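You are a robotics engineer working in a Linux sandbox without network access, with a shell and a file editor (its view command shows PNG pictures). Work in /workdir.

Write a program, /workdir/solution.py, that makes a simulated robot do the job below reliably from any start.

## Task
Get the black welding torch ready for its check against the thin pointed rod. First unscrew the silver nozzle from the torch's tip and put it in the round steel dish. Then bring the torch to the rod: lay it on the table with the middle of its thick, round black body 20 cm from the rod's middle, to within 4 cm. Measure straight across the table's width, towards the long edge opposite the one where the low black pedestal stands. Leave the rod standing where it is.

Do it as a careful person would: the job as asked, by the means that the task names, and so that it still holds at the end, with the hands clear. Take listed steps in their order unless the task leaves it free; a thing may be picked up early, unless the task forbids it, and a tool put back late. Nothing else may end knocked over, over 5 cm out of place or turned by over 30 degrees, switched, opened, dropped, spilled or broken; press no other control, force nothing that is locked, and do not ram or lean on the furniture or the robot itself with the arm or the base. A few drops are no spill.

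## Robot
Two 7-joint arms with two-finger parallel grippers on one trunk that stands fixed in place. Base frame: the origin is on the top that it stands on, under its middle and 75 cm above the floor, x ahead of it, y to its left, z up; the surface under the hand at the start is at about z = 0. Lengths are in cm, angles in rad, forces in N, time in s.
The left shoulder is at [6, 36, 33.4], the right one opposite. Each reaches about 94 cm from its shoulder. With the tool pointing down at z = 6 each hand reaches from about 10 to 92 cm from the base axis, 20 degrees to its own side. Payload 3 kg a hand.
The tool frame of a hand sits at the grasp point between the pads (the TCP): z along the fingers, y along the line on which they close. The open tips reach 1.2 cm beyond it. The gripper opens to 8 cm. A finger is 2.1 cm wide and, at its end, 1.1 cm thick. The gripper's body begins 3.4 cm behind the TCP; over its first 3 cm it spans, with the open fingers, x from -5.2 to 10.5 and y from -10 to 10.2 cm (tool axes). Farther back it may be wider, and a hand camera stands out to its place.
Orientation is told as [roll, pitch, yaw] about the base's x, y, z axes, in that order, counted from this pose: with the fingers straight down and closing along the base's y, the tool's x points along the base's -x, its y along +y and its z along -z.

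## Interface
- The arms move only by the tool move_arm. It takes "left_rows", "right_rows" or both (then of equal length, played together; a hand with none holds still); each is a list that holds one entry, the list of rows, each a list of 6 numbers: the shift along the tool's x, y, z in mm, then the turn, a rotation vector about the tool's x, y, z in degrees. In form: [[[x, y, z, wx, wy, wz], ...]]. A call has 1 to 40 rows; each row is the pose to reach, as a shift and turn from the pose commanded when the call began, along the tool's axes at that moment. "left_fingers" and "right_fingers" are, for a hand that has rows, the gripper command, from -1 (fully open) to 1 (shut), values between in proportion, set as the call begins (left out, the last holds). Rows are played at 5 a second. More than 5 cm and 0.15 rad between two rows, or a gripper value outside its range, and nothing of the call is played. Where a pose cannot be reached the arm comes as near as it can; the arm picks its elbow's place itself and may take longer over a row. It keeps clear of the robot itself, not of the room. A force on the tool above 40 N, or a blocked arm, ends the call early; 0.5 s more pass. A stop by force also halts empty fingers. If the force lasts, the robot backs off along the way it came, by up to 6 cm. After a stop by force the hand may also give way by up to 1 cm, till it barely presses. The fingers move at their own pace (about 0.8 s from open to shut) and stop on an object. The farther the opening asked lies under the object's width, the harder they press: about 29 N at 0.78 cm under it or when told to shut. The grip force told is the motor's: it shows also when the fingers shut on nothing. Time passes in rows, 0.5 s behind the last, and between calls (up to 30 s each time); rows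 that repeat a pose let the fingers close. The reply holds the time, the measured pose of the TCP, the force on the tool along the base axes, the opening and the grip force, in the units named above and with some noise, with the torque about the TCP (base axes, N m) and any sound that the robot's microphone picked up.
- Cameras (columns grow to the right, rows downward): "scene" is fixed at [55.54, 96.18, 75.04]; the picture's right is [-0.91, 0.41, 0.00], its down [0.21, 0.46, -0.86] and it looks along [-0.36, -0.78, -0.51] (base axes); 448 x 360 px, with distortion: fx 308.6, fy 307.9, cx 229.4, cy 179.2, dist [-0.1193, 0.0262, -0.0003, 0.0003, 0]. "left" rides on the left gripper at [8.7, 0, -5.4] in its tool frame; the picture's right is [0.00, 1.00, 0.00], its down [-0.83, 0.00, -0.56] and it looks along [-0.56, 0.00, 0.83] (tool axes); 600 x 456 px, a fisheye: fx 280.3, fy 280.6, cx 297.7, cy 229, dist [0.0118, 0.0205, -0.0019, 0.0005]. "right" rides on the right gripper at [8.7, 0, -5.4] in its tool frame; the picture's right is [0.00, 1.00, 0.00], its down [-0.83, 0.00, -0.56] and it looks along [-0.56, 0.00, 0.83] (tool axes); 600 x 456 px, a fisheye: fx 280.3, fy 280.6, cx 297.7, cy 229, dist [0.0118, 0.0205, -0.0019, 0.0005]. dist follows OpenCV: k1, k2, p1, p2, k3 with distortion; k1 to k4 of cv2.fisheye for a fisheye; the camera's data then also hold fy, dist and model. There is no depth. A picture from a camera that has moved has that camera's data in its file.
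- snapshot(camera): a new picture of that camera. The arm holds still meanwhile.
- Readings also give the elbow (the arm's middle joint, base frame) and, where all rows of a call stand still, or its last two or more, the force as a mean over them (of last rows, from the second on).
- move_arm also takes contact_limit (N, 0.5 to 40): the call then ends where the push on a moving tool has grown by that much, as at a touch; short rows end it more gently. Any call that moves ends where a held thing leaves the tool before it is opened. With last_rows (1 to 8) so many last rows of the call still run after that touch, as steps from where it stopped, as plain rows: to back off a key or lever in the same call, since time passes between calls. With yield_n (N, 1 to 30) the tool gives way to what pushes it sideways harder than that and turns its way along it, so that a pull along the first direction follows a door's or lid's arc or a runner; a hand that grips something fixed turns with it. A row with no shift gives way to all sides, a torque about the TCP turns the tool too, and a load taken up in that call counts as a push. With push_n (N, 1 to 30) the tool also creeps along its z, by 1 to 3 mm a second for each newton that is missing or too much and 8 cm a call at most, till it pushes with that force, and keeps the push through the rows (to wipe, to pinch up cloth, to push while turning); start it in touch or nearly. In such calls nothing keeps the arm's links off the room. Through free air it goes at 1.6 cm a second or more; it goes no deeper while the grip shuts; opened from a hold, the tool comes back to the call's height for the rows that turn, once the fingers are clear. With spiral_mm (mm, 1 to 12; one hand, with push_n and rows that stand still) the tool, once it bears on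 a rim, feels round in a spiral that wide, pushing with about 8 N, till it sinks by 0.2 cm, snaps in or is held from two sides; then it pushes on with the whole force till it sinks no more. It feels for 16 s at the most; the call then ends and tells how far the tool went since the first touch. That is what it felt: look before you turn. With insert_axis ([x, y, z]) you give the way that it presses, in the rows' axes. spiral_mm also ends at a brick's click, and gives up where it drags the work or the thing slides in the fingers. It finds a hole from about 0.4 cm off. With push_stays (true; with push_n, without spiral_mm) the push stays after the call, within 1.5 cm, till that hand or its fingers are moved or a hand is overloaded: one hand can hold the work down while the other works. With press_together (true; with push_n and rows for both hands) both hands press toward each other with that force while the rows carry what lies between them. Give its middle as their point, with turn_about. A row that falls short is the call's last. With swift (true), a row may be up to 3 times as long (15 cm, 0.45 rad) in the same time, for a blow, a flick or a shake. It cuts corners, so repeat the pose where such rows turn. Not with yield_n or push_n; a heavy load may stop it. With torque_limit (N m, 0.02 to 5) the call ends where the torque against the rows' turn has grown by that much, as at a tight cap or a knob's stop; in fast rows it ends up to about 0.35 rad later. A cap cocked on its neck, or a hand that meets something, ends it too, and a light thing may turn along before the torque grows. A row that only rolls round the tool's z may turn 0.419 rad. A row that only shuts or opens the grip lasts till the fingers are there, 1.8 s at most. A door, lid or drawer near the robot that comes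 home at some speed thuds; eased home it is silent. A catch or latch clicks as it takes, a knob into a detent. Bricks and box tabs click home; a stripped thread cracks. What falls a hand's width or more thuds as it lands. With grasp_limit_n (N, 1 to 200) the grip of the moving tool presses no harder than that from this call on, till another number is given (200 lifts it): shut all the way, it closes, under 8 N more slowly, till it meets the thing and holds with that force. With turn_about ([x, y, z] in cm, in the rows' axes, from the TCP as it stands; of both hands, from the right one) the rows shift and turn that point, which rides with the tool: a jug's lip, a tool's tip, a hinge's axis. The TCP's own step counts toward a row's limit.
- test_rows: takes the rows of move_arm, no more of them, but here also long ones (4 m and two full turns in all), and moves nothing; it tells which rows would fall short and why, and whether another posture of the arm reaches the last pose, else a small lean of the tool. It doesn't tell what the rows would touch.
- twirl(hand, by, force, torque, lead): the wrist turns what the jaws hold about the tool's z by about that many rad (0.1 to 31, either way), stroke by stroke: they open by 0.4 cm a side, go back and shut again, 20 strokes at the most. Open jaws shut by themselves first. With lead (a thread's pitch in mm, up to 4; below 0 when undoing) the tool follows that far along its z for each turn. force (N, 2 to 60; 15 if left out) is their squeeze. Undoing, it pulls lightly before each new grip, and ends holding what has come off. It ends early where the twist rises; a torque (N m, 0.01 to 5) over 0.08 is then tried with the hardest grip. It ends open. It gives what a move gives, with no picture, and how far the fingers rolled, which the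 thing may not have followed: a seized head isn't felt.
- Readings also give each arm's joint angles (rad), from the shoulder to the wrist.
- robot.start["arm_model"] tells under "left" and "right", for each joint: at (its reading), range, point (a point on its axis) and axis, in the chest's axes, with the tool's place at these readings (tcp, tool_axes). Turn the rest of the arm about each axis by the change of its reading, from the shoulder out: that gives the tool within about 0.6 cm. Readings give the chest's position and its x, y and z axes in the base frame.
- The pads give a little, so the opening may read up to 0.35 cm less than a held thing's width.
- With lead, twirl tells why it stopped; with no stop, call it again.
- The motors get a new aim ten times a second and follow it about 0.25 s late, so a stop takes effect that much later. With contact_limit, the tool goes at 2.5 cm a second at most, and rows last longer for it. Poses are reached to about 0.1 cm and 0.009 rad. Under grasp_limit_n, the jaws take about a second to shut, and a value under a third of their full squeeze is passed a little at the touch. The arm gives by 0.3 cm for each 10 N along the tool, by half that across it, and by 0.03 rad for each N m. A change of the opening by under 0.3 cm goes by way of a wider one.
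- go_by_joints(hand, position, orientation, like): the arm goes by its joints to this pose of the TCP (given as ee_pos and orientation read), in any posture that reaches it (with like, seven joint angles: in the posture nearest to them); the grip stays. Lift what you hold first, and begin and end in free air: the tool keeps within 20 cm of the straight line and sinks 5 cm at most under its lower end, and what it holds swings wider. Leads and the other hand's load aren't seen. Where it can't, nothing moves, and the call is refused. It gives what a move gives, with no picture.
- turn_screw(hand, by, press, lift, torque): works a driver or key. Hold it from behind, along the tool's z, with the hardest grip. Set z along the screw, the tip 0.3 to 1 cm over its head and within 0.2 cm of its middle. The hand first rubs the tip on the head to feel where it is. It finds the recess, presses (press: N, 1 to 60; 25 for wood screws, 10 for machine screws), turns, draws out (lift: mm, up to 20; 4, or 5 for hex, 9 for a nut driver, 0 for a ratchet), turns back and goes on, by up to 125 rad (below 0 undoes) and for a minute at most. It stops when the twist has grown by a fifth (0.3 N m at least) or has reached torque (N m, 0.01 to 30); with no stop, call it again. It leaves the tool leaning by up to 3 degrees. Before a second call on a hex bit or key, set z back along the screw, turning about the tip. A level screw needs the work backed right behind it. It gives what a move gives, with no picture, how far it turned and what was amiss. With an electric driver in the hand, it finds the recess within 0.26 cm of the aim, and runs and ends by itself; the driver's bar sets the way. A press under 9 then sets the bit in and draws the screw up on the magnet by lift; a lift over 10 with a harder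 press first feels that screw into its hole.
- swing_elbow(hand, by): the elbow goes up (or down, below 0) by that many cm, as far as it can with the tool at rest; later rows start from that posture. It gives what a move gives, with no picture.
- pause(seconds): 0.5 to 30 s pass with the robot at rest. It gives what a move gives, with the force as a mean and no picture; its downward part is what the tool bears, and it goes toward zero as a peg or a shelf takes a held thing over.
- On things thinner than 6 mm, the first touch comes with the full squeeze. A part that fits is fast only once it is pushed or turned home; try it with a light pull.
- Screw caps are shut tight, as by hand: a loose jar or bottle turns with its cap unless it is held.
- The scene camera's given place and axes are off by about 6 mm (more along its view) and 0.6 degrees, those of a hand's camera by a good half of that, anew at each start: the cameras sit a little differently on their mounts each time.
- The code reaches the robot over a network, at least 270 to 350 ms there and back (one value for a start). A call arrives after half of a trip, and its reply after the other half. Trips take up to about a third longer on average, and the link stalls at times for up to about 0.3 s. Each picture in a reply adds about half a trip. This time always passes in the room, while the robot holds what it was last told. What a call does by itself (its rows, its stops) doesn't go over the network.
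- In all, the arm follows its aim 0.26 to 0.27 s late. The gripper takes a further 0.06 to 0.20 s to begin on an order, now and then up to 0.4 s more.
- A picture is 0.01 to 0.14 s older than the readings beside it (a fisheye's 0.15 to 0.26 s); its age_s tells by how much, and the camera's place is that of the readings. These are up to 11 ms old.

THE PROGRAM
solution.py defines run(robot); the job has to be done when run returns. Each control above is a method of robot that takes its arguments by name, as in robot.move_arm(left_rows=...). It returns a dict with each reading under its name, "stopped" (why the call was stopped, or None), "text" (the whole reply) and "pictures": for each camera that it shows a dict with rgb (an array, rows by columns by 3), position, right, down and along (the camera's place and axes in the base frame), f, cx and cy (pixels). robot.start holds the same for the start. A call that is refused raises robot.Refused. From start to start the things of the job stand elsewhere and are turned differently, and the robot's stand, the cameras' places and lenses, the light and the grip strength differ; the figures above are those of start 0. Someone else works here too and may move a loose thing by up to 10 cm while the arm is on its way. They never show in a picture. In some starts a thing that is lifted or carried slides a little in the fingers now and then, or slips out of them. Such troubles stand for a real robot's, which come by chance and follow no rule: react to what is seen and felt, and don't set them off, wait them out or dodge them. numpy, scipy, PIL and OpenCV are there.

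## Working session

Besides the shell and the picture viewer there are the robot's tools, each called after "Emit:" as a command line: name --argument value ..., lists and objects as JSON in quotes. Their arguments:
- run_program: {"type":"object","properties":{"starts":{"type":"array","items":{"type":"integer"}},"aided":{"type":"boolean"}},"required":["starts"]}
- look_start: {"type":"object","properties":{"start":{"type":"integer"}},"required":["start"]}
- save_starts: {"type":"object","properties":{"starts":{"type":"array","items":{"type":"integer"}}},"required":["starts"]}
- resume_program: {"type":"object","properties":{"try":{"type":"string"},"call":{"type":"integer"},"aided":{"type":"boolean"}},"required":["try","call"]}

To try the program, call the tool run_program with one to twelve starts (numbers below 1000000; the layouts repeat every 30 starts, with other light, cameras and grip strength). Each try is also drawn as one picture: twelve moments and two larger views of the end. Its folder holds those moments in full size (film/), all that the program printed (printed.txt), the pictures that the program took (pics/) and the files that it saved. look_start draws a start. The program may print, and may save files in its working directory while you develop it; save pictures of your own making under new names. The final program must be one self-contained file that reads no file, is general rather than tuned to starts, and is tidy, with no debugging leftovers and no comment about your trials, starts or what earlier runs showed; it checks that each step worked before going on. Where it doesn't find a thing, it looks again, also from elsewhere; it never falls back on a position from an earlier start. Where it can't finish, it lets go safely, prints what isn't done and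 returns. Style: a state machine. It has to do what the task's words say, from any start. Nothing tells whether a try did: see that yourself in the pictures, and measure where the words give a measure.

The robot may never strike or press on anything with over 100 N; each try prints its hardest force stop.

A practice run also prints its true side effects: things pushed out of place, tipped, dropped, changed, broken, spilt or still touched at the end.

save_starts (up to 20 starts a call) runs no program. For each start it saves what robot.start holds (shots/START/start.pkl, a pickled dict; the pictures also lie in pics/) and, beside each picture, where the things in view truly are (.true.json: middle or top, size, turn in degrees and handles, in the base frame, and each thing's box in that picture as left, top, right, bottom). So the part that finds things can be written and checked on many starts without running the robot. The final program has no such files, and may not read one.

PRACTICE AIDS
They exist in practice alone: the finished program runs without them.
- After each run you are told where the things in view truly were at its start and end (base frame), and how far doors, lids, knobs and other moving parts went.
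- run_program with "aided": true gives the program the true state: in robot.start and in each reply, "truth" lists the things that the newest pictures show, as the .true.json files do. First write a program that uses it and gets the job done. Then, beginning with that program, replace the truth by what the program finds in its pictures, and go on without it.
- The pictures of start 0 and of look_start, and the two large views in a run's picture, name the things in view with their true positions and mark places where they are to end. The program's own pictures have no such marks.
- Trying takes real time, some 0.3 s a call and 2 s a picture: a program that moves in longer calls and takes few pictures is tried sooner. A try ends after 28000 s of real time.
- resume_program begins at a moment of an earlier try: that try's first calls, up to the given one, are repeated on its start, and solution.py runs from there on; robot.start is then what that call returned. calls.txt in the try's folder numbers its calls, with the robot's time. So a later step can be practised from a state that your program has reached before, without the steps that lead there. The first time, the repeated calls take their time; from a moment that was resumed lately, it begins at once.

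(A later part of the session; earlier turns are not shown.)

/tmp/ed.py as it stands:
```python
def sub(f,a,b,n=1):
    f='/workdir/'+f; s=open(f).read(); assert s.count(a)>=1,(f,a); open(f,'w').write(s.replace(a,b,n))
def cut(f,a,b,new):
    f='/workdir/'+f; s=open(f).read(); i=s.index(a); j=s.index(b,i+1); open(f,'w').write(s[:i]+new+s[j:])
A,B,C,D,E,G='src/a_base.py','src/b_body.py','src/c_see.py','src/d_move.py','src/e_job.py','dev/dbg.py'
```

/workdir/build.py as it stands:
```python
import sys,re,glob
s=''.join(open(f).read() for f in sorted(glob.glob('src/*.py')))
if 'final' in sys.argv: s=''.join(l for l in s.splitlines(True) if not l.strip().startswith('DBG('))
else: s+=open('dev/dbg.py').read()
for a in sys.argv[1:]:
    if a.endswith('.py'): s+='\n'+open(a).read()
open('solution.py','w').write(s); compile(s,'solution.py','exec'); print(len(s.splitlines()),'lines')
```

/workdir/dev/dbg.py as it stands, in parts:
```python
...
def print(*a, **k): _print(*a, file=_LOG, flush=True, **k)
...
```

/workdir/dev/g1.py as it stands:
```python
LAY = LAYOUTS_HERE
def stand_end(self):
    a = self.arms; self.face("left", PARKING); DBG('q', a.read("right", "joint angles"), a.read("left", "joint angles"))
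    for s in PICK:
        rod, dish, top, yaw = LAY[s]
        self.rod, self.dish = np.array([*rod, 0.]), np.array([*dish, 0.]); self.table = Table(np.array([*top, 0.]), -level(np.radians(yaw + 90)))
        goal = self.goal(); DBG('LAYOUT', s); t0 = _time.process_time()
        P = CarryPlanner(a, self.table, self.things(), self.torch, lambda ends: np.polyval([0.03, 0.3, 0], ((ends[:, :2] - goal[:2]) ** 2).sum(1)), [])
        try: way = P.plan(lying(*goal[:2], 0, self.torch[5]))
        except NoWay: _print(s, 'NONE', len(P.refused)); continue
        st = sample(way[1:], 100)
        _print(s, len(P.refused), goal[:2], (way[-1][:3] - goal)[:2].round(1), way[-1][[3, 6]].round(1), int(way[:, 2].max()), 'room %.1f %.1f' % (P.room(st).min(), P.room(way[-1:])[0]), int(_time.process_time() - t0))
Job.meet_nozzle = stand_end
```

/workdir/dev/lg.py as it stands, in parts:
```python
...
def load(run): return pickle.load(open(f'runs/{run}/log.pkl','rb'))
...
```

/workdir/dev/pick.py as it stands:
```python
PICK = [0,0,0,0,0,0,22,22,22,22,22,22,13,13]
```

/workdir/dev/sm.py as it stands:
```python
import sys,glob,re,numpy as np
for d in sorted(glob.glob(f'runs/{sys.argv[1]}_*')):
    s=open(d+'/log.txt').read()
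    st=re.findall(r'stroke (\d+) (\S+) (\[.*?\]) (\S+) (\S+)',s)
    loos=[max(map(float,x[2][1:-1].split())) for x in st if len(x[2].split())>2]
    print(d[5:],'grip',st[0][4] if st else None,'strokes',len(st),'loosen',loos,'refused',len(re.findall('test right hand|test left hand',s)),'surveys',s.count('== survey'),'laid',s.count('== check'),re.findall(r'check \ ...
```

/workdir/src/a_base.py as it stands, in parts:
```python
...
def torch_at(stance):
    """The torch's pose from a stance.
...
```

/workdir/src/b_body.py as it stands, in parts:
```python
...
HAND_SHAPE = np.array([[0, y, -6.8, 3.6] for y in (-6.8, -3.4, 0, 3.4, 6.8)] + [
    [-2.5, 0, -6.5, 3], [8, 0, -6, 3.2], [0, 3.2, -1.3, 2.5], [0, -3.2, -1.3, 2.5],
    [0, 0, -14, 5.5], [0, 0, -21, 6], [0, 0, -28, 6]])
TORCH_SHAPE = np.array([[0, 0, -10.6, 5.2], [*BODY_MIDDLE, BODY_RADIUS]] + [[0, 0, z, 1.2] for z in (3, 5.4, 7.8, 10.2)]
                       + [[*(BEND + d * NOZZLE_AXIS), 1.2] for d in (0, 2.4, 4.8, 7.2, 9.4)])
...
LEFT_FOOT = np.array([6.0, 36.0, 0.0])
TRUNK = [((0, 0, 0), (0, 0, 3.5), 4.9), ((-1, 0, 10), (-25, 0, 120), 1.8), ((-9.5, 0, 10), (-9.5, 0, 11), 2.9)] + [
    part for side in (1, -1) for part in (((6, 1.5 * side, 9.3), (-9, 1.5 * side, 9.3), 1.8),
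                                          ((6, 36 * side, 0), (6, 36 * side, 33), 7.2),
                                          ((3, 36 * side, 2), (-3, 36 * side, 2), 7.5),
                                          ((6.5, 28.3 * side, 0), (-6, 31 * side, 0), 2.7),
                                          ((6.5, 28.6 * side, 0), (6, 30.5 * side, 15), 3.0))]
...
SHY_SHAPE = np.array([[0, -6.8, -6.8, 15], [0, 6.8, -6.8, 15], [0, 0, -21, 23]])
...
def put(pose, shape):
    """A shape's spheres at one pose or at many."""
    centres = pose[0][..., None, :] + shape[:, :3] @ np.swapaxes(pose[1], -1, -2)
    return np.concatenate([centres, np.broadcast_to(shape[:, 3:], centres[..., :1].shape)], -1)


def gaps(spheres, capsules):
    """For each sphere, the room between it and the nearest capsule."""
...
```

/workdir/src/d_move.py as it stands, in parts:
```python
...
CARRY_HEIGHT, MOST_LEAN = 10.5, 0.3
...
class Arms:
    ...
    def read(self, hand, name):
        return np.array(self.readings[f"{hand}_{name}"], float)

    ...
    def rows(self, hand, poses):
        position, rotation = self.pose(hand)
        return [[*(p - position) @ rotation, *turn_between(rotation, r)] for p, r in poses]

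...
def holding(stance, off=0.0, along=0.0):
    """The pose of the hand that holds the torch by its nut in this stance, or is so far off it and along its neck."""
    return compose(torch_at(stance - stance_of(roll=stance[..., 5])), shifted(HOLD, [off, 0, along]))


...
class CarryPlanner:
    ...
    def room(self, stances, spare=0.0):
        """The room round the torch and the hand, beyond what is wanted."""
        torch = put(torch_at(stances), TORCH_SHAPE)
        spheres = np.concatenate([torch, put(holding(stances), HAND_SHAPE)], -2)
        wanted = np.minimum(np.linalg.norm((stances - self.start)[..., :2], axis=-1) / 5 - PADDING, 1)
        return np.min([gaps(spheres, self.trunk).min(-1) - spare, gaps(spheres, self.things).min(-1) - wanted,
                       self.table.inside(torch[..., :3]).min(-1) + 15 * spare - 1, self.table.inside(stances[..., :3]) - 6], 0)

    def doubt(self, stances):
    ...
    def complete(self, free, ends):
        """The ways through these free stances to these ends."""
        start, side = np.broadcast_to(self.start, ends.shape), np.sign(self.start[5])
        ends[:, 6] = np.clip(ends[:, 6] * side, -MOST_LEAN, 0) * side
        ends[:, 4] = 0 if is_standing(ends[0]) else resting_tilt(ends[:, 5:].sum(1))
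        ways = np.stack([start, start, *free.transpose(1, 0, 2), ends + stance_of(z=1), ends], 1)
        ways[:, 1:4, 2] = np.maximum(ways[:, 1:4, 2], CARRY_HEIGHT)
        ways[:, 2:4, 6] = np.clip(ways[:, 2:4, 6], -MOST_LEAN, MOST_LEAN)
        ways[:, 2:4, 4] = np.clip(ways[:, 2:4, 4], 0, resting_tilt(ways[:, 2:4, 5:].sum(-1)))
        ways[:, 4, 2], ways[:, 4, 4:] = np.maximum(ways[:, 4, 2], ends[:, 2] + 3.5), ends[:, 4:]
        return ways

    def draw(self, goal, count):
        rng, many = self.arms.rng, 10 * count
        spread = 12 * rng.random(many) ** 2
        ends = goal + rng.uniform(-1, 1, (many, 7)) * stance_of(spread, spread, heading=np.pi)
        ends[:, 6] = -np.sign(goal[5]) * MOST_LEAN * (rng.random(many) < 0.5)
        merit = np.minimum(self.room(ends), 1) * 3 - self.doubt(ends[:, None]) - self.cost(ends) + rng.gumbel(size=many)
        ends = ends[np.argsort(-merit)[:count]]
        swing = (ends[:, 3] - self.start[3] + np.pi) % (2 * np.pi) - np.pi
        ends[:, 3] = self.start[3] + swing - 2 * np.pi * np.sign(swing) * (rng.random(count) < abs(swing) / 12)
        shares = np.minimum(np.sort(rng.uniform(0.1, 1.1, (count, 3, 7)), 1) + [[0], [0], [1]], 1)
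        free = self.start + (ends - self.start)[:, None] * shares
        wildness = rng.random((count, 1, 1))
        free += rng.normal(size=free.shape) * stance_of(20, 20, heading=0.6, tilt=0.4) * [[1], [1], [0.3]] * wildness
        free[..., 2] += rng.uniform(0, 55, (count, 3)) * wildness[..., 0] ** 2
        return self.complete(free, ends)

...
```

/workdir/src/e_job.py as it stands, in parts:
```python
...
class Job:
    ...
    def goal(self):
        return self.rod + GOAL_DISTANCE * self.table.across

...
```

```bash
cd /workdir && cat > /tmp/h1a.py <<'EOF'
import pickle,re,sys,collections
exec(''.join(open(f'/workdir/src/{n}.py').read() for n in ('a_base','b_body','c_see','d_move')))
np.set_printoptions(precision=1,suppress=True,linewidth=200)
D=pickle.load(open('/workdir/runs/079_start502/h1.pkl','rb'))
print(D['out'][0][1][:600]); 
kinds=collections.Counter(); rows=[]
for st,t in D['out']:
    m=re.search(r"row (\d+): ([^;]*); short by ([\d.]+)",t)
    kinds[m[2] if m else 'ok']+=1
    rows.append((st,int(m[1])-1 if m else None,m[2] if m else 'ok',float(m[3]) if m else 0))
print(kinds)
mast=TRUNK[:3]+[TRUNK[3],TRUNK[8]]; left=TRUNK[4:8]
def g(st,caps): return np.array([gaps(put(holding(st),HAND_SHAPE),[c]).min() for c in caps]), [int(gaps(put(holding(st),HAND_SHAPE),[c]).argmin()) for c in caps]
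n=0
for st,i,k,s in rows:
    if 'body' in k and n<45:
        n+=1; a,b=g(st[i],mast); c,d=g(st[i],left)
        print(i,st[i][[0,1,2,3,6]],'short',s,'mast',a,b[int(a.argmin())],'left',c,d[int(c.argmin())])
ok=np.vstack([st[:i] if i is not None else st for st,i,k,s in rows])
print('least passing gaps'); 
for c in mast+left: print(c, np.sort(gaps(put(holding(ok),HAND_SHAPE),[c]).min(1))[[0,5,20]])
EOF
python3 /tmp/h1a.py
```

```text
every row is in reach
Counter({'ok': 293, 'the arm would meet the other arm': 104, "the arm would meet the robot's body": 91, 'joint 4 at its end (1 is at the shoulder)': 10, 'joint 3, 4 at its end (1 is at the shoulder)': 1, 'the arm is stretched': 1})
36 [ 2.6 10.3  5.5 -0.9 -0.3] short 0.8 mast [-0.7  2.3  9.6 -2.4 -3.7] 0 left [17.1 19.5 16.7 15.4] 6
37 [ 0.2  9.3  4.9 -0.4  0. ] short 0.9 mast [-0.8  3.4  9.9 -2.4 -3.7] 0 left [15.3 16.8 14.3 13.3] 4
29 [12.3 17.8  9.4  0.3 -0.3] short 0.6 mast [20.3 23.4 28.1 17.3 19.6] 8 left [4.8 9.3 9.9 7.2] 4
37 [ 0.5  8.7  4.9 -0.4  0. ] short 0.5 mast [-0.8  3.8  9.9 -2.1 -3.4] 0 left [16.  17.5 14.9 14. ] 4
31 [ 3.6  8.7  8.3 -1.   0. ] short 0.6 mast [-0.5  1.7  8.  -2.8 -2.3] 8 left [20.8 23.  20.3 19.5] 6
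24 [10.4 21.3 12.9  0.1 -0.3] short 1.0 mast [20.8 23.  28.3 17.5 20. ] 8 left [ 4.2 10.4 11.   6.2] 6
35 [ 1.1  7.3  6.  -0.6 -0.3] short 0.9 mast [-1.   3.1 10.1 -1.5 -2.1] 0 left [18.9 20.2 17.3 16.8] 4
31 [ 4.2  5.4  8.3 -1.3 -0.3] short 0.9 mast [-0.3  1.3  8.1 -0.1 -3.1] 8 left [23.9 26.8 24.6 22.6] 6
35 [ 2.1  6.1  6.  -0.7  0. ] short 1.0 mast [-0.9  3.3 10.   0.  -1.9] 1 left [21.8 22.8 19.9 19.7] 7
34 [ 4.1 12.   6.6 -0.8  0. ] short 1.0 mast [ 1.2  2.4  9.8 -2.8 -3.9] 0 left [17.  18.8 15.9 15.5] 7
36 [ 4.   7.4  5.5 -0.8  0. ] short 0.3 mast [-0.6  3.9 10.4  0.1 -2. ] 1 left [21.7 23.  19.9 19.9] 7
33 [ 1.6  7.4  7.2 -0.8  0. ] short 0.7 mast [-1.7  2.1  8.7 -1.4 -3. ] 1 left [21.5 22.5 19.7 19.4] 7
33 [ 3.9 12.3  7.2 -1.  -0.3] short 0.4 mast [ 1.   2.   9.1 -1.8 -1.7] 1 left [15.9 19.2 16.3 14.5] 6
35 [ 4.8 10.   6.  -0.8  0. ] short 0.9 mast [ 0.6  3.2 10.3 -1.2 -3.6] 0 left [19.2 21.  17.9 17.7] 6
34 [ 6.4 13.6  6.6 -1.   0. ] short 1.0 mast [ 1.2  2.5  9.8 -3.8 -3. ] 0 left [16.1 19.  16.  14.7] 6
35 [ 5.6 12.2  6.  -0.8  0. ] short 0.4 mast [ 1.8  3.7 11.1 -2.4 -3. ] 0 left [17.  19.  16.  15.5] 6
34 [ 3.2 19.8  6.6 -1.1  0. ] short 1.0 mast [1.4 2.1 7.  0.  3. ] 0 left [10.  12.7 10.1  8.6] 6
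37 [ 4.4 18.9  4.9 -1.   0. ] short 1.0 mast [ 0.8  3.1  9.2 -0.9  2.1] 0 left [10.6 13.1 10.   9. ] 6
37 [ 6.1 18.7  4.9 -1.2  0. ] short 1.0 mast [ 0.3  2.6  8.5 -1.1  1.9] 0 left [11.3 14.3 11.5  9.7] 6
37 [ 2.8  8.4  4.9 -0.8 -0.3] short 0.6 mast [-0.6  3.9 11.  -1.  -2.8] 0 left [18.5 20.6 17.8 16.8] 6
34 [ 2.3  8.1  6.6 -0.8 -0.3] short 0.3 mast [-0.6  3.  10.  -2.1 -1.9] 8 left [19.  21.6 18.6 17.4] 6
29 [ 7.9 14.7  9.4 -1.2  0. ] short 0.6 mast [ 3.   2.3  9.2 -1.5 -0.3] 0 left [15.5 19.7 17.2 14.5] 6
35 [ 4.7  5.   6.  -1.   0. ] short 0.6 mast [-0.5  4.1  9.8  0.5 -0.5] 8 left [24.6 26.7 23.7 23. ] 6
36 [ 5.1  9.   5.5 -0.8  0. ] short 0.3 mast [ 0.5  3.9 10.9 -0.4 -2.7] 0 left [20.2 21.9 18.7 18.5] 6
35 [ 0.4  8.1  6.  -0.5 -0.3] short 0.5 mast [-0.4  3.7 10.5 -1.5 -2.1] 0 left [15.7 17.  14.2 13.6] 4
36 [ 0.2 -1.2  5.5 -0.2  0. ] short 0.4 mast [ 0.8  1.9  8.7  0.4 -0.2] 6 left [22.6 23.8 21.1 20.4] 4
33 [ 1.4  9.6  7.2 -0.8 -0.3] short 0.9 mast [-0.8  1.9  8.8 -2.6 -2. ] 8 left [17.5 20.2 17.4 16.1] 6
30 [ 3.6 16.   8.9 -0.9  0. ] short 1.1 mast [ 2.4  1.8  8.5 -1.8  0.2] 0 left [13.3 15.9 13.5 12.2] 6
32 [ 2.  12.6  7.7 -0.9 -0.3] short 1.2 mast [ 0.8  1.3  8.3 -1.9 -1. ] 1 left [15.  18.1 15.4 13.7] 6
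36 [ 1.4  1.6  5.5 -0.5  0. ] short 0.6 mast [ 0.6  2.2  9.2  0.3 -0.2] 6 left [24.4 25.6 22.8 22.3] 4
36 [ 2.  11.7  5.5 -0.8 -0.3] short 0.8 mast [-0.2  2.   9.3 -3.2 -3.1] 0 left [15.4 17.9 15.  13.8] 6
29 [11.7 21.2  9.4  0.3  0. ] short 0.8 mast [21.2 24.1 28.7 18.7 21.1] 8 left [4.8 9.3 9.6 6.8] 4
33 [ 7.2 19.4  7.2 -1.5  0. ] short 0.7 mast [2.3 2.7 7.  0.4 1.7] 9 left [10.9 14.8 12.7  9.6] 6
35 [ 0.4  7.3  6.  -0.6 -0.3] short 1.0 mast [-1.1  3.   9.9 -1.7 -2.4] 0 left [17.6 18.8 16.  15.4] 4
34 [ 1.   9.9  6.6 -0.6  0. ] short 1.1 mast [-0.8  2.   9.2 -2.9 -4.2] 0 left [17.4 18.7 16.  15.6] 4
32 [ 8.1 17.5  7.7  0.2  0. ] short 0.3 mast [15.1 18.5 23.2 12.6 14.6] 0 left [4.9 9.3 7.8 6. ] 4
21 [12.  21.8 15.   0.3 -0.3] short 0.6 mast [24.1 26.  31.2 20.6 23. ] 8 left [ 3.9 11.2 12.9  7.1] 6
33 [ 1.5  7.9  7.2 -0.9 -0.3] short 0.9 mast [-1.3  1.5  8.6 -2.4 -2.5] 1 left [19.4 22.1 19.2 18. ] 6
36 [ 6.1  9.6  5.5 -0.9  0. ] short 0.3 mast [ 1.4  4.3 11.4 -0.1 -2.6] 0 left [19.8 21.9 18.7 18.2] 6
27 [ 8.2  6.  10.7 -1.4  0. ] short 0.8 mast [ 2.   2.3  7.8 -0.8 -3.1] 8 left [24.4 28.5 26.4 23.5] 6
36 [ 2.8  7.9  5.5 -0.7  0. ] short 0.9 mast [-1.1  3.3 10.  -0.9 -2.7] 1 left [20.9 21.8 18.7 18.6] 7
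35 [ 5.7  9.   6.  -0.9  0. ] short 0.4 mast [ 0.8  3.7 10.7 -0.3 -2.6] 0 left [20.4 22.5 19.4 18.9] 6
34 [ 1.1 12.8  6.6 -0.5  0. ] short 0.7 mast [ 1.4  2.8 10.2 -3.9 -2.3] 0 left [13.7 15.4 12.7 12.1] 4
35 [ 1.3  5.6  6.  -0.5  0. ] short 0.9 mast [-0.6  3.1  9.7 -0.1 -1.7] 1 left [19.9 21.5 18.9 18. ] 4
34 [ 1.2  8.9  6.6 -0.8 -0.3] short 0.5 mast [-1.2  2.3  9.2 -2.2 -2.5] 0 left [18.  20.4 17.5 16.4] 6
least passing gaps
((0, 0, 0), (0, 0, 3.5), 4.9) [-0.9 -0.5 -0.1]
((-1, 0, 10), (-25, 0, 120), 1.8) [1.7 2.2 2.6]
((-9.5, 0, 10), (-9.5, 0, 11), 2.9) [5.9 7.5 8.8]
((6, 1.5, 9.3), (-9, 1.5, 9.3), 1.8) [-3.7 -3.3 -2.8]
((6, -1.5, 9.3), (-9, -1.5, 9.3), 1.8) [-3.6 -3.3 -2.8]
((6, 36, 0), (6, 36, 33), 7.2) [1.  1.4 2.5]
((3, 36, 2), (-3, 36, 2), 7.5) [7.5 8.3 8.9]
((6.5, 28.3, 0), (-6, 31, 0), 2.7) [5.4 6.5 7.2]
((6.5, 28.6, 0), (6, 30.5, 15), 3.0) [4.  4.3 5.1]
```

```bash
cd /workdir && cat >> /tmp/h1a.py <<'EOF'
print('----')
print(D['ql'], D['left'][[0,5],:3])
def dist(st):
    s=put(holding(st),SHY_SHAPE); sh,el=D['left'][[0,5],:3]
    return gaps(s,[(LEFT_FOOT,sh,0)]),gaps(s,[(sh,el,0)]),s
for want in ('body','other'):
  n=0
  for st,i,k,s in rows:
    if want in k and g(st[i],left)[0][0]<9 and n<22:
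        n+=1; a,b,sp=dist(st[i]); a0,_,_=dist(st[i-1])
        print(want,i,st[i][[0,1,2,3,6]],'short',s,'col',a[1:],'before',a0[1:],'z',sp[1:,2],'up',b[2])
a=np.array([dist(s)[0] for s in ok]); z=np.array([dist(s)[2][:,2] for s in ok])
for lo,hi in ((0,9),(9,12),(12,15),(15,20),(20,25),(25,40)):
    print(lo,hi,'hand',np.sort(a[(z[:,1]>lo)&(z[:,1]<=hi),1])[:6],'wrist',np.sort(a[(z[:,2]>lo+12)&(z[:,2]<=hi+12),2])[:6])
EOF
python3 /tmp/h1a.py | sed -n '/----/,$p'
```

```text
----
[ 0.  -0.  -0.2  2.   0.3  2.  -0.4] [[ 6.  36.  33.4]
 [ 4.6 36.  65. ]]
body 29 [12.3 17.8  9.4  0.3 -0.3] short 0.6 col [0.6 2.2] before [1.1 2.7] z [10.9 22.8] up 4.369838047350463
body 24 [10.4 21.3 12.9  0.1 -0.3] short 1.0 col [0.7 3. ] before [0.8 3.1] z [14.4 26.2] up 3.97237554066373
body 29 [11.7 21.2  9.4  0.3  0. ] short 0.8 col [0.6 4.4] before [1.1 4.9] z [13.2 23.6] up 6.132720161046546
body 32 [ 8.1 17.5  7.7  0.2  0. ] short 0.3 col [0.7 4.4] before [1.2 4.9] z [11.5 21.9] up 6.707889049598659
body 21 [12.  21.8 15.   0.3 -0.3] short 0.6 col [-0.2  2. ] before [-0.1  2.2] z [16.5 28.3] up 2.5423731901889184
body 37 [ 8.1 19.8  4.9 -0.1 -0.3] short 0.5 col [0.8 3. ] before [1.3 3.5] z [ 6.4 18.2] up 7.122648091698995
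body 32 [ 9.5 21.4  7.7 -0.  -0.3] short 0.3 col [0.8 3.1] before [1.3 3.6] z [ 9.2 21.1] up 5.850780584099535
body 34 [ 1.2 20.8  6.6 -1.4 -0.3] short 0.7 col [ 9.7 11.7] before [ 9.8 11.8] z [ 8.1 19.9] up 14.244430143342193
body 35 [11.1 15.6  6.   0.5  0. ] short 0.7 col [-0.4  2.3] before [0.  2.9] z [ 9.8 20.2] up 5.586604242471353
body 22 [ 8.5 19.6 14.3  0.  -0.3] short 0.7 col [0.5 2.7] before [0.6 2.8] z [15.8 27.6] up 3.315831395749303
other 9 [ 8.8  8.  23.5  0.6 -0.3] short 0.7 col [ 2.2 -1.1] before [ 2.3 -0.8] z [25.  36.8] up -1.221845922734019
other 9 [11.5 11.8 23.5  0.5 -0.3] short 0.6 col [ 0.6 -0.4] before [ 0.7 -0.2] z [25.  36.8] up -0.5763911859465978
other 7 [ 9.3  8.5 24.9  0.7 -0.3] short 2.2 col [ 0.3 -4.5] before [3.7 0.8] z [26.4 38.2] up -4.963531624633511
other 32 [ 8.7 12.   7.7  0.4  0. ] short 0.9 col [1.6 3.6] before [1.9 4. ] z [11.5 21.9] up 5.952734927276651
other 6 [13.5  8.9 25.2  0.8 -0.3] short 1.1 col [ 1.5 -1.9] before [5.5 3.6] z [27.  38.7] up -2.4102376866962985
other 15 [ 8.8  8.4 19.2  0.4 -0.3] short 0.7 col [4.  2.4] before [4.  2.5] z [20.7 32.6] up 2.4429301838922157
other 12 [13.3  8.2 21.4  0.6 -0.3] short 0.6 col [4.1 1.8] before [4.2 2. ] z [22.9 34.7] up 1.8429571619508742
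other 29 [ 5.5 12.1  9.4  0.  -0.3] short 0.7 col [3.6 4.3] before [3.9 4.7] z [10.9 22.8] up 6.2866051448930165
other 7 [ 8.1 21.  24.9 -0.1 -0.3] short 1.0 col [1.3 4.1] before [4.9 7.8] z [26.4 38.2] up 3.7934905786098483
other 20 [ 5.9 11.4 15.7  0.1 -0.3] short 0.7 col [3.5 3.8] before [3.5 3.9] z [17.2 29. ] up 4.14101473596277
other 19 [ 9.4 11.  16.4  0.5  0. ] short 0.8 col [1.7 3.1] before [1.8 3.2] z [20.1 30.5] up 3.2379082223431865
other 19 [ 6.3 11.8 16.4  0.3  0. ] short 0.7 col [1.3 3.2] before [1.4 3.3] z [20.1 30.5] up 3.311723671255347
other 33 [ 5.4 19.7  7.2 -0.2 -0.3] short 0.7 col [0.7 2.9] before [1.1 3.3] z [ 8.7 20.5] up 5.888878210663911
other 18 [10.8 20.6 17.1  0.5  0. ] short 0.7 col [-3.4  0.2] before [-3.2  0.4] z [20.8 31.2] up 0.3402451606803467
other 32 [ 7.6 11.3  7.7  0.2 -0.3] short 0.8 col [3.1 3.2] before [3.5 3.6] z [ 9.2 21.1] up 5.9210102105258535
other 19 [ 6.3 11.8 16.4  0.1 -0.3] short 0.7 col [3.  3.2] before [3.  3.3] z [17.9 29.8] up 3.482039445930841
other 32 [ 6.8 11.8  7.7  0.3  0. ] short 0.9 col [2.  4.1] before [2.3 4.5] z [11.5 21.9] up 6.404631990787831
other 21 [13.5 19.6 15.   0.7  0. ] short 0.7 col [-2.1  1.2] before [-2.   1.4] z [18.7 29.1] up 1.6161909856709045
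other 23 [ 6.9 10.7 13.6  0.4  0. ] short 0.6 col [2.6 4.3] before [2.6 4.4] z [17.3 27.7] up 4.851374126265782
other 21 [ 9.  11.8 15.   0.4  0. ] short 0.7 col [1.8 3.7] before [1.8 3.8] z [18.7 29.1] up 4.023447611961295
other 16 [15.2 17.3 18.5  0.8  0. ] short 0.7 col [-1.9  0.4] before [-1.8  0.6] z [22.3 32.7] up 0.43212633328998606
other 30 [7.8 9.6 8.9 0.4 0. ] short 0.7 col [3.  4.2] before [3.3 4.7] z [12.6 23. ] up 6.142000658497128
0 9 hand [1.3 1.4 1.5 1.6 1.6 1.7] wrist [-2.  -1.8 -1.5 -1.3 -0.1  0.3]
9 12 hand [0.  0.5 0.9 1.1 1.1 1.3] wrist [-1.  -0.7 -0.5 -0.2  0.1  2. ]
12 15 hand [0.7 0.8 0.9 1.1 1.2 1.2] wrist [0.4 0.5 0.6 0.7 0.7 2.2]
15 20 hand [-2.  -0.1  0.1  0.2  0.3  0.6] wrist [0.4 0.8 0.9 1.  1.1 1.2]
20 25 hand [-3.2 -3.1 -3.  -2.8 -2.7 -1.9] wrist [-0.3 -0.1 -0.1  0.   0.1  0.1]
25 40 hand [-3.1 -2.9 -2.8 -2.7 -2.6 -2.6] wrist [-0.8 -0.6 -0.4 -0.2 -0.1  0.1]
```

```bash
cd /workdir && for d in runs/06[5-9]_* runs/07[0-8]_*; do n=${d##*start}; l=$((10#$n % 30)); case $l in 22|13|29|28|9|6|5|26) if [ -f $d/log.txt ] && grep -q "== lay_torch" $d/log.txt; then echo $d L$l body $(grep -c "robot's body" $d/log.txt) other $(grep -c "other arm" $d/log.txt) miss $(grep "  check" $d/log.txt | tail -1 | awk '{print $NF}') q $(grep -A1 "== lay_torch" $d/log.txt | sed -n 2p | sed 's/.*\] \[//' | cut -c1-18); fi;; esac; done
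```

```text
runs/066_start305 L5 body 2 other 0 miss q -0.27 -0.04 0.03
runs/066_start313 L13 body 2 other 0 miss 2.08 q -0.25 -0.04 0.01
runs/066_start322 L22 body 15 other 1 miss 0.9 q -0.42 -0.04 0.18
runs/066_start329 L29 body 0 other 0 miss 0.76 q -0.58 -0.05 0.33
runs/068_start335 L5 body 3 other 0 miss 3.76 q -0.32 -0.04 0.08
runs/068_start336 L6 body 0 other 0 miss 2.36 q -0.52 -0.04 0.27
runs/068_start339 L9 body 0 other 0 miss 1.17 q -0.21 -0.04 -0.03
runs/069_start335 L5 body 2 other 0 miss 2.9 q -0.56 -0.04 0.32
runs/071_start356 L26 body 0 other 0 miss 1.02 q -0.6 -0.04 0.36
runs/071_start358 L28 body 0 other 0 miss 0.44 q -0.21 -0.04 -0.02
runs/075_start403 L13 body 0 other 0 miss 2.8 q 13.46 20.69 4.9
runs/078_start502 L22 body 173 other 24 miss q -0.67 -0.05 0.43
runs/078_start506 L26 body 0 other 0 miss 1.06 q -0.56 -0.04 0.32
runs/078_start515 L5 body 2 other 0 miss 2.38 q -0.21 -0.04 -0.03
runs/078_start516 L6 body 0 other 0 miss 1.16 q -0.65 -0.04 0.4
runs/078_start523 L13 body 2 other 0 miss 2.38 q -0.61 -0.05 0.36
```

```bash
cd /workdir && python3 - <<'EOF'
exec(open('/tmp/ed.py').read())
sub(D,'''        torch = put(torch_at(stances), TORCH_SHAPE)
        spheres = np.concatenate([torch, put(holding(stances), HAND_SHAPE)], -2)
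''','''        torch, hand = put(torch_at(stances), TORCH_SHAPE), holding(stances)
        spheres = np.concatenate([torch, put(hand, HAND_SHAPE)], -2)
''')
sub(D,'''gaps(spheres, self.things).min(-1) - wanted,
''','''gaps(spheres, self.things).min(-1) - wanted,
                       gaps(put(hand, SHY_SHAPE[:2]), [(LEFT_FOOT, LEFT_FOOT + 12 * Z, 0.6)]).min(-1),
''')
sub(D,'''        start, side = np.broadcast_to(self.start, ends.shape), np.sign(self.start[5])
        ends[:, 6] = np.clip(ends[:, 6] * side, -MOST_LEAN, 0) * side
''','''        start = np.broadcast_to(self.start, ends.shape)
        ends[:, 6] = np.clip(ends[:, 6], -MOST_LEAN, MOST_LEAN)
''')
sub(D,'''        ends[:, 6] = -np.sign(goal[5]) * MOST_LEAN * (rng.random(many) < 0.5)
''','''        ends[:, 6] = rng.choice([-MOST_LEAN, 0, MOST_LEAN], many)
''')
EOF
echo "PICK = [22,22,22,22,22,22,13,13,13,5,5,5,6,0,0,20,29,28]" > dev/pick.py; python3 build.py dev/lay.py dev/pick.py dev/g1.py; sed -n '/def complete/,/def select/p' src/d_move.py
```

```text
1417 lines
    def complete(self, free, ends):
        """The ways through these free stances to these ends."""
        start = np.broadcast_to(self.start, ends.shape)
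        ends[:, 6] = np.clip(ends[:, 6], -MOST_LEAN, MOST_LEAN)
        ends[:, 4] = 0 if is_standing(ends[0]) else resting_tilt(ends[:, 5:].sum(1))
        ways = np.stack([start, start, *free.transpose(1, 0, 2), ends + stance_of(z=1), ends], 1)
        ways[:, 1:4, 2] = np.maximum(ways[:, 1:4, 2], CARRY_HEIGHT)
        ways[:, 2:4, 6] = np.clip(ways[:, 2:4, 6], -MOST_LEAN, MOST_LEAN)
        ways[:, 2:4, 4] = np.clip(ways[:, 2:4, 4], 0, resting_tilt(ways[:, 2:4, 5:].sum(-1)))
        ways[:, 4, 2], ways[:, 4, 4:] = np.maximum(ways[:, 4, 2], ends[:, 2] + 3.5), ends[:, 4:]
        return ways

    def draw(self, goal, count):
        rng, many = self.arms.rng, 10 * count
        spread = 12 * rng.random(many) ** 2
        ends = goal + rng.uniform(-1, 1, (many, 7)) * stance_of(spread, spread, heading=np.pi)
        ends[:, 6] = rng.choice([-MOST_LEAN, 0, MOST_LEAN], many)
        merit = np.minimum(self.room(ends), 1) * 3 - self.doubt(ends[:, None]) - self.cost(ends) + rng.gumbel(size=many)
        ends = ends[np.argsort(-merit)[:count]]
        swing = (ends[:, 3] - self.start[3] + np.pi) % (2 * np.pi) - np.pi
        ends[:, 3] = self.start[3] + swing - 2 * np.pi * np.sign(swing) * (rng.random(count) < abs(swing) / 12)
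        shares = np.minimum(np.sort(rng.uniform(0.1, 1.1, (count, 3, 7)), 1) + [[0], [0], [1]], 1)
        free = self.start + (ends - self.start)[:, None] * shares
        wildness = rng.random((count, 1, 1))
        free += rng.normal(size=free.shape) * stance_of(20, 20, heading=0.6, tilt=0.4) * [[1], [1], [0.3]] * wildness
        free[..., 2] += rng.uniform(0, 55, (count, 3)) * wildness[..., 0] ** 2
        return self.complete(free, ends)

    def select(self, ways, score, count, alike):
```

Emit:
run_program --starts '[502]' --aided true

```text
start 502: the program ran to its end; ended at 312 s after 50 calls; force stops 0; side effects: torch is still touched; picture: runs/080_start502/film.png
truly, at the start (base frame, cm): welding torch middle [46.9, -21.4, 3.9], turned -19.0 degrees; gas nozzle middle [42.4, -5.9, 1.1], turned -19.0 degrees; steel parts dish middle [43.8, 23.9, 2.1], turned 155.0 degrees; welding table top top [25.0, 15.0, 0.0], turned -90.0 degrees; contact tip middle [42.7, 21.5, 1.7], turned -100.0 degrees; contact tip middle [43.4, 23.1, 1.7], turned -105.0 degrees; contact tip middle [44.1, 24.6, 1.7], turned -110.0 degrees; contact tip middle [44.9, 26.2, 1.7], turned -115.0 degrees; thin pointed rod middle [22.6, 10.4, 6.9], turned -78.0 degrees
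truly, at the end (base frame, cm): welding torch middle [51.8, -19.5, 14.8], turned -7.0 degrees; gas nozzle middle [53.5, -19.7, 31.1], turned -7.0 degrees; steel parts dish middle [43.8, 23.9, 2.1], turned 155.0 degrees; welding table top top [25.0, 15.0, 0.0], turned -90.0 degrees; contact tip middle [44.9, 26.2, 1.7], turned -115.0 degrees; contact tip middle [44.1, 24.6, 1.7], turned -110.0 degrees; thin pointed rod middle [22.6, 10.4, 6.9], turned -78.0 degrees; contact tip middle [43.4, 23.1, 1.7], turned -105.0 degrees; contact tip middle [42.7, 21.5, 1.7], turned -100.0 degrees
22 0 [ 2.6 10.4] [ 1.  -0.3] [-0.3  0.3] 20 room 0.2 0.3 11
22 0 [ 2.6 10.4] [ 1.  -0.5] [-0.2  0.3] 18 room -9.9 0.5 11
22 0 [ 2.6 10.4] [ 0.7 -0.5] [-0.2  0.3] 17 room 0.5 0.5 11
22 0 [ 2.6 10.4] [ 0.4 -0.6] [-0.2  0.3] 22 room -3.7 0.3 11
22 0 [ 2.6 10.4] [ 0.4 -0.3] [-0.2  0.3] 22 room 0.3 0.3 11
22 0 [ 2.6 10.4] [ 1.1 -0.7] [-0.2  0.3] 18 room 0.3 0.3 10
13 2 [12.4 22. ] [ 0.1 -1.9] [-0.2  0.3] 10 room 0.5 0.5 19
13 1 [12.4 22. ] [ 0.2 -2.2] [-0.2  0.1] 10 room 0.5 0.5 15
13 0 [12.4 22. ] [ 1.6 -0.7] [4.6 0. ] 10 room 0.7 0.7 11
5 5 [10.  2.] [2.2 0.4] [ 4.9 -0.3] 21 room 0.5 1.0 26
5 1 [10.  2.] [1.9 1.1] [-1.2  0.2] 10 room 0.3 0.8 14
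5 0 [10.  2.] [2.1 0.4] [-1.3 -0.1] 10 room -19.7 0.9 11
6 0 [11.  4.] [1.3 0.5] [-1.1 -0. ] 10 room -3.4 1.6 11
0 0 [  1.36 -20.04] [0.2 0.7] [2.8 0. ] 37 room -9.0 0.5 11
0 0 [  1.36 -20.04] [-0.3  0.9] [3.  0.3] 34 room -3.0 1.3 10
20 0 [19.  3.] [0.1 0.2] [-1.3 -0. ] 10 room -4.3 6.6 11
29 0 [ 4.9 12.1] [ 0.1 -0.4] [-0.3  0.2] 17 room -4.6 1.2 11
28 0 [ 9.8 11.4] [ 0.  -0.3] [-0.8  0. ] 10 room -0.0 1.4 12
Not done: the nozzle is not seen in the dish.
Not done: the torch does not lie at its place by the rod.
```

```bash
cd /workdir && python3 build.py && for r in 066 067 068 069 070 071 072 073 074 075 078; do python3 dev/sm.py $r 2>/dev/null; done | sed 's/refused.*//' | awk '{print $3, $0}' | sort -n | cut -d' ' -f2- | awk -F'loosen' '{n=split($2,a,","); if (n>2 || NR<12) print}'; for r in 066 067 068 069 070 071 072 073 074 075 078; do python3 dev/sm.py $r 2>/dev/null; done | grep -c "loosen \[0"
```

```text
1399 lines
067_start322 grip None strokes 0 loosen [] 
073_start370 grip None strokes 0 loosen [] 
074_start353 grip 19.6 strokes 17 loosen [0.15, 0.12, 0.03] 
071_start353 grip 19.9 strokes 13 loosen [0.29, 0.02] 
073_start353 grip 20.0 strokes 14 loosen [0.36, 0.04] 
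072_start353 grip 20.3 strokes 12 loosen [0.35, 0.03] 
071_start355 grip 20.8 strokes 14 loosen [0.23, 0.02] 
071_start351 grip 20.9 strokes 14 loosen [0.15, 0.02] 
071_start358 grip 21.1 strokes 15 loosen [0.36, 0.02] 
066_start322 grip 23.0 strokes 13 loosen [0.31, 0.02] 
069_start8 grip 23.0 strokes 13 loosen [0.35, 0.03] 
078_start502 grip 25.1 strokes 26 loosen [0.2, 0.21, 0.23, 0.2, 0.17, 0.16, 0.14, 0.05] 
070_start346 grip 28.9 strokes 18 loosen [0.17, 0.25, 0.13, 0.29, 0.05] 
071_start354 grip 37.7 strokes 13 loosen [0.34, 0.02, 0.03] 
74
```

```bash
cd /workdir && sed -n '33,70p;102,118p' runs/078_start502/log.txt | cut -c1-170; echo; sed -n '/== meet/,/== unscrew/p' runs/078_start505/log.txt | cut -c1-170
```

```text
== meet_nozzle call 23 t 66.4
    reach left 0 margin 0.44 room 6.4 [ 0.   -0.04 -0.24  1.97  0.26  2.03 -0.43] [0.06 0.68 0.25 1.73 1.51 1.64 1.46]
      TRUE welding torch [ 51.8 -19.5  14.9] -6.0 42
      TRUE gas nozzle [ 53.5 -20.3  31.2] -6.0 42
    nozzle [ 53.73 -20.29  31.38] [ 0.67 -0.12  0.73] prior [ 53.3  -20.24  31.31] [ 0.64 -0.1   0.76] 0.76
      pull 0.4 [0.03 0.08 0.05] 1.88
== loosen call 34 t 88.1
      bear [0.6 4.7 3. ] [ 48.35 -19.33  13.05]
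      pull 1.7 [-0.04  0.01  0.12] 1.84
      stroke 0 0.0 [0.2  0.08 0.09 0.11 0.12] 4.9 25.1
      pull -0.0 [-0.12  0.06 -0.03] 1.84
      bear [0.4 4.  2.8] [ 48.42 -19.29  13.  ]
      bear [0.8 5.2 2. ] [ 48.42 -19.29  13.  ]
      bear [-0.2  7.2  7.4] [ 48.42 -19.32  13.01]
      stroke 1 -0.15 [0.02] 4.6 25.1
      pull 0.4 [-0.01 -0.01  0.14] 1.88
      stroke 2 0.0 [0.1  0.08 0.14 0.05 0.21] 5.2 24.7
      pull -1.9 [-0.21 -0.01  0.03] 1.87
      bear [1.1 4.3 1.6] [ 48.44 -19.31  12.94]
      stroke 3 0.15 [0.07] 6.8 25.3
      pull -0.8 [-0.04 -0.02  0.16] 1.87
      stroke 4 0.0 [0.12 0.07 0.16 0.07 0.23] 6.8 24.7
      pull -2.6 [-0.23 -0.06 -0.08] 1.87
      stroke 5 -0.2 [0.01] 6.4 25.3
      pull 3.2 [-0.02 -0.03  0.12] 1.89
      stroke 6 0.0 [0.08 0.11 0.19 0.17 0.2 ] 6.5 24.4
      pull -1.9 [-0.2   0.   -0.09] 1.87
      stroke 7 -0.1 [0.06] 5.7 24.4
      pull -0.6 [-0.02  0.02  0.24] 1.87
      stroke 8 0.0 [0.06 0.16 0.17 0.09 0.13] 7.1 25.0
      pull -2.2 [-0.14 -0.01 -0.07] 1.91
      drawn -6.9
      stroke 9 0.2 [0.15] 6.6 25.0
      pull -0.1 [-0.04  0.06  0.2 ] 1.89
      stroke 10 0.0 [0.08 0.13 0.03 0.13 0.16] 6.2 25.0
      pull -1.7 [-0.16 -0.02 -0.12] 1.86
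      drawn -5.98
      stroke 11 -0.15 [-0.02] 6.4 25.4
== meet_nozzle call 144 t 328.9
    reach left 4 margin 0.43 room 4.8 [-0.48 -0.04  0.24  1.97  0.27  2.04 -0.44] [0.06 1.11 0.38 1.2  1.36 1.83 1.59]
      TRUE welding torch [ 51.9 -20.7  14.8] -13.0 42
      TRUE gas nozzle [ 53.6 -20.9  31.1] 1.0 42
    nozzle [ 53.71 -20.85  31.17] [ 0.66 -0.12  0.74] prior [ 53.23 -20.32  31.31] [ 0.64 -0.12  0.76] 0.8
      bear [-1.5 -2.8  2.2] [ 48.44 -19.66  13.26]
      pull 0.2 [-0.03  0.03 -0.02] 1.88
== loosen call 156 t 351.9
      pull -0.2 [ 0.03  0.01 -0.07] 1.87
      stroke 12 0.0 [0.12 0.14 0.12 0.1  0.06] 5.3 25.2
      pull 3.7 [-0.06 -0.04  0.06] 1.87
      drawn -3.12
      stroke 13 -0.15 [-0.01] 6.3 25.2
      pull -1.6 [ 0.01 -0.02 -0.01] 1.86
      stroke 14 0.0 [-0.02  0.05 -0.04  0.02 -0.03] 5.6 25.2
      pull -2.4 [ 0.03 -0.01 -0.  ] 1.88
      drawn -9.56

== meet_nozzle call 23 t 63.0
    reach left 4 margin 0.44 room 4.7 [-0.1  -0.04 -0.14  1.97  0.27  2.04 -0.43] [0.09 1.08 0.31 1.23 1.41 1.87 1.57]
      TRUE welding torch [ 51.5 -19.4  14.8] -9.0 43
      TRUE gas nozzle [ 53.4 -19.9  31.1] -9.0 43
    nozzle [ 53.59 -19.87  30.96] [ 0.68 -0.12  0.72] prior [ 52.92 -19.87  31.31] [ 0.64 -0.12  0.76] 0.8
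      pull 2.7 [0.02 0.02 0.08] 1.87
== loosen call 34 t 84.2
      pull 1.9 [ 0.01 -0.04  0.07] 1.87
      stroke 0 0.0 [ 0.41  0.23  0.04  0.02 -0.02] 4.4 25.3
      pull 1.9 [0.02 0.14 0.08] 1.86
      stroke 1 -0.15 [-0.02] 6.3 25.3
      pull -0.1 [-0.04  0.02  0.08] 1.86
      stroke 2 0.0 [ 0.01 -0.05  0.02 -0.05 -0.03] 4.9 24.5
      pull 2.2 [0.04 0.08 0.07] 1.86
== unscrew call 54 t 121.5
```

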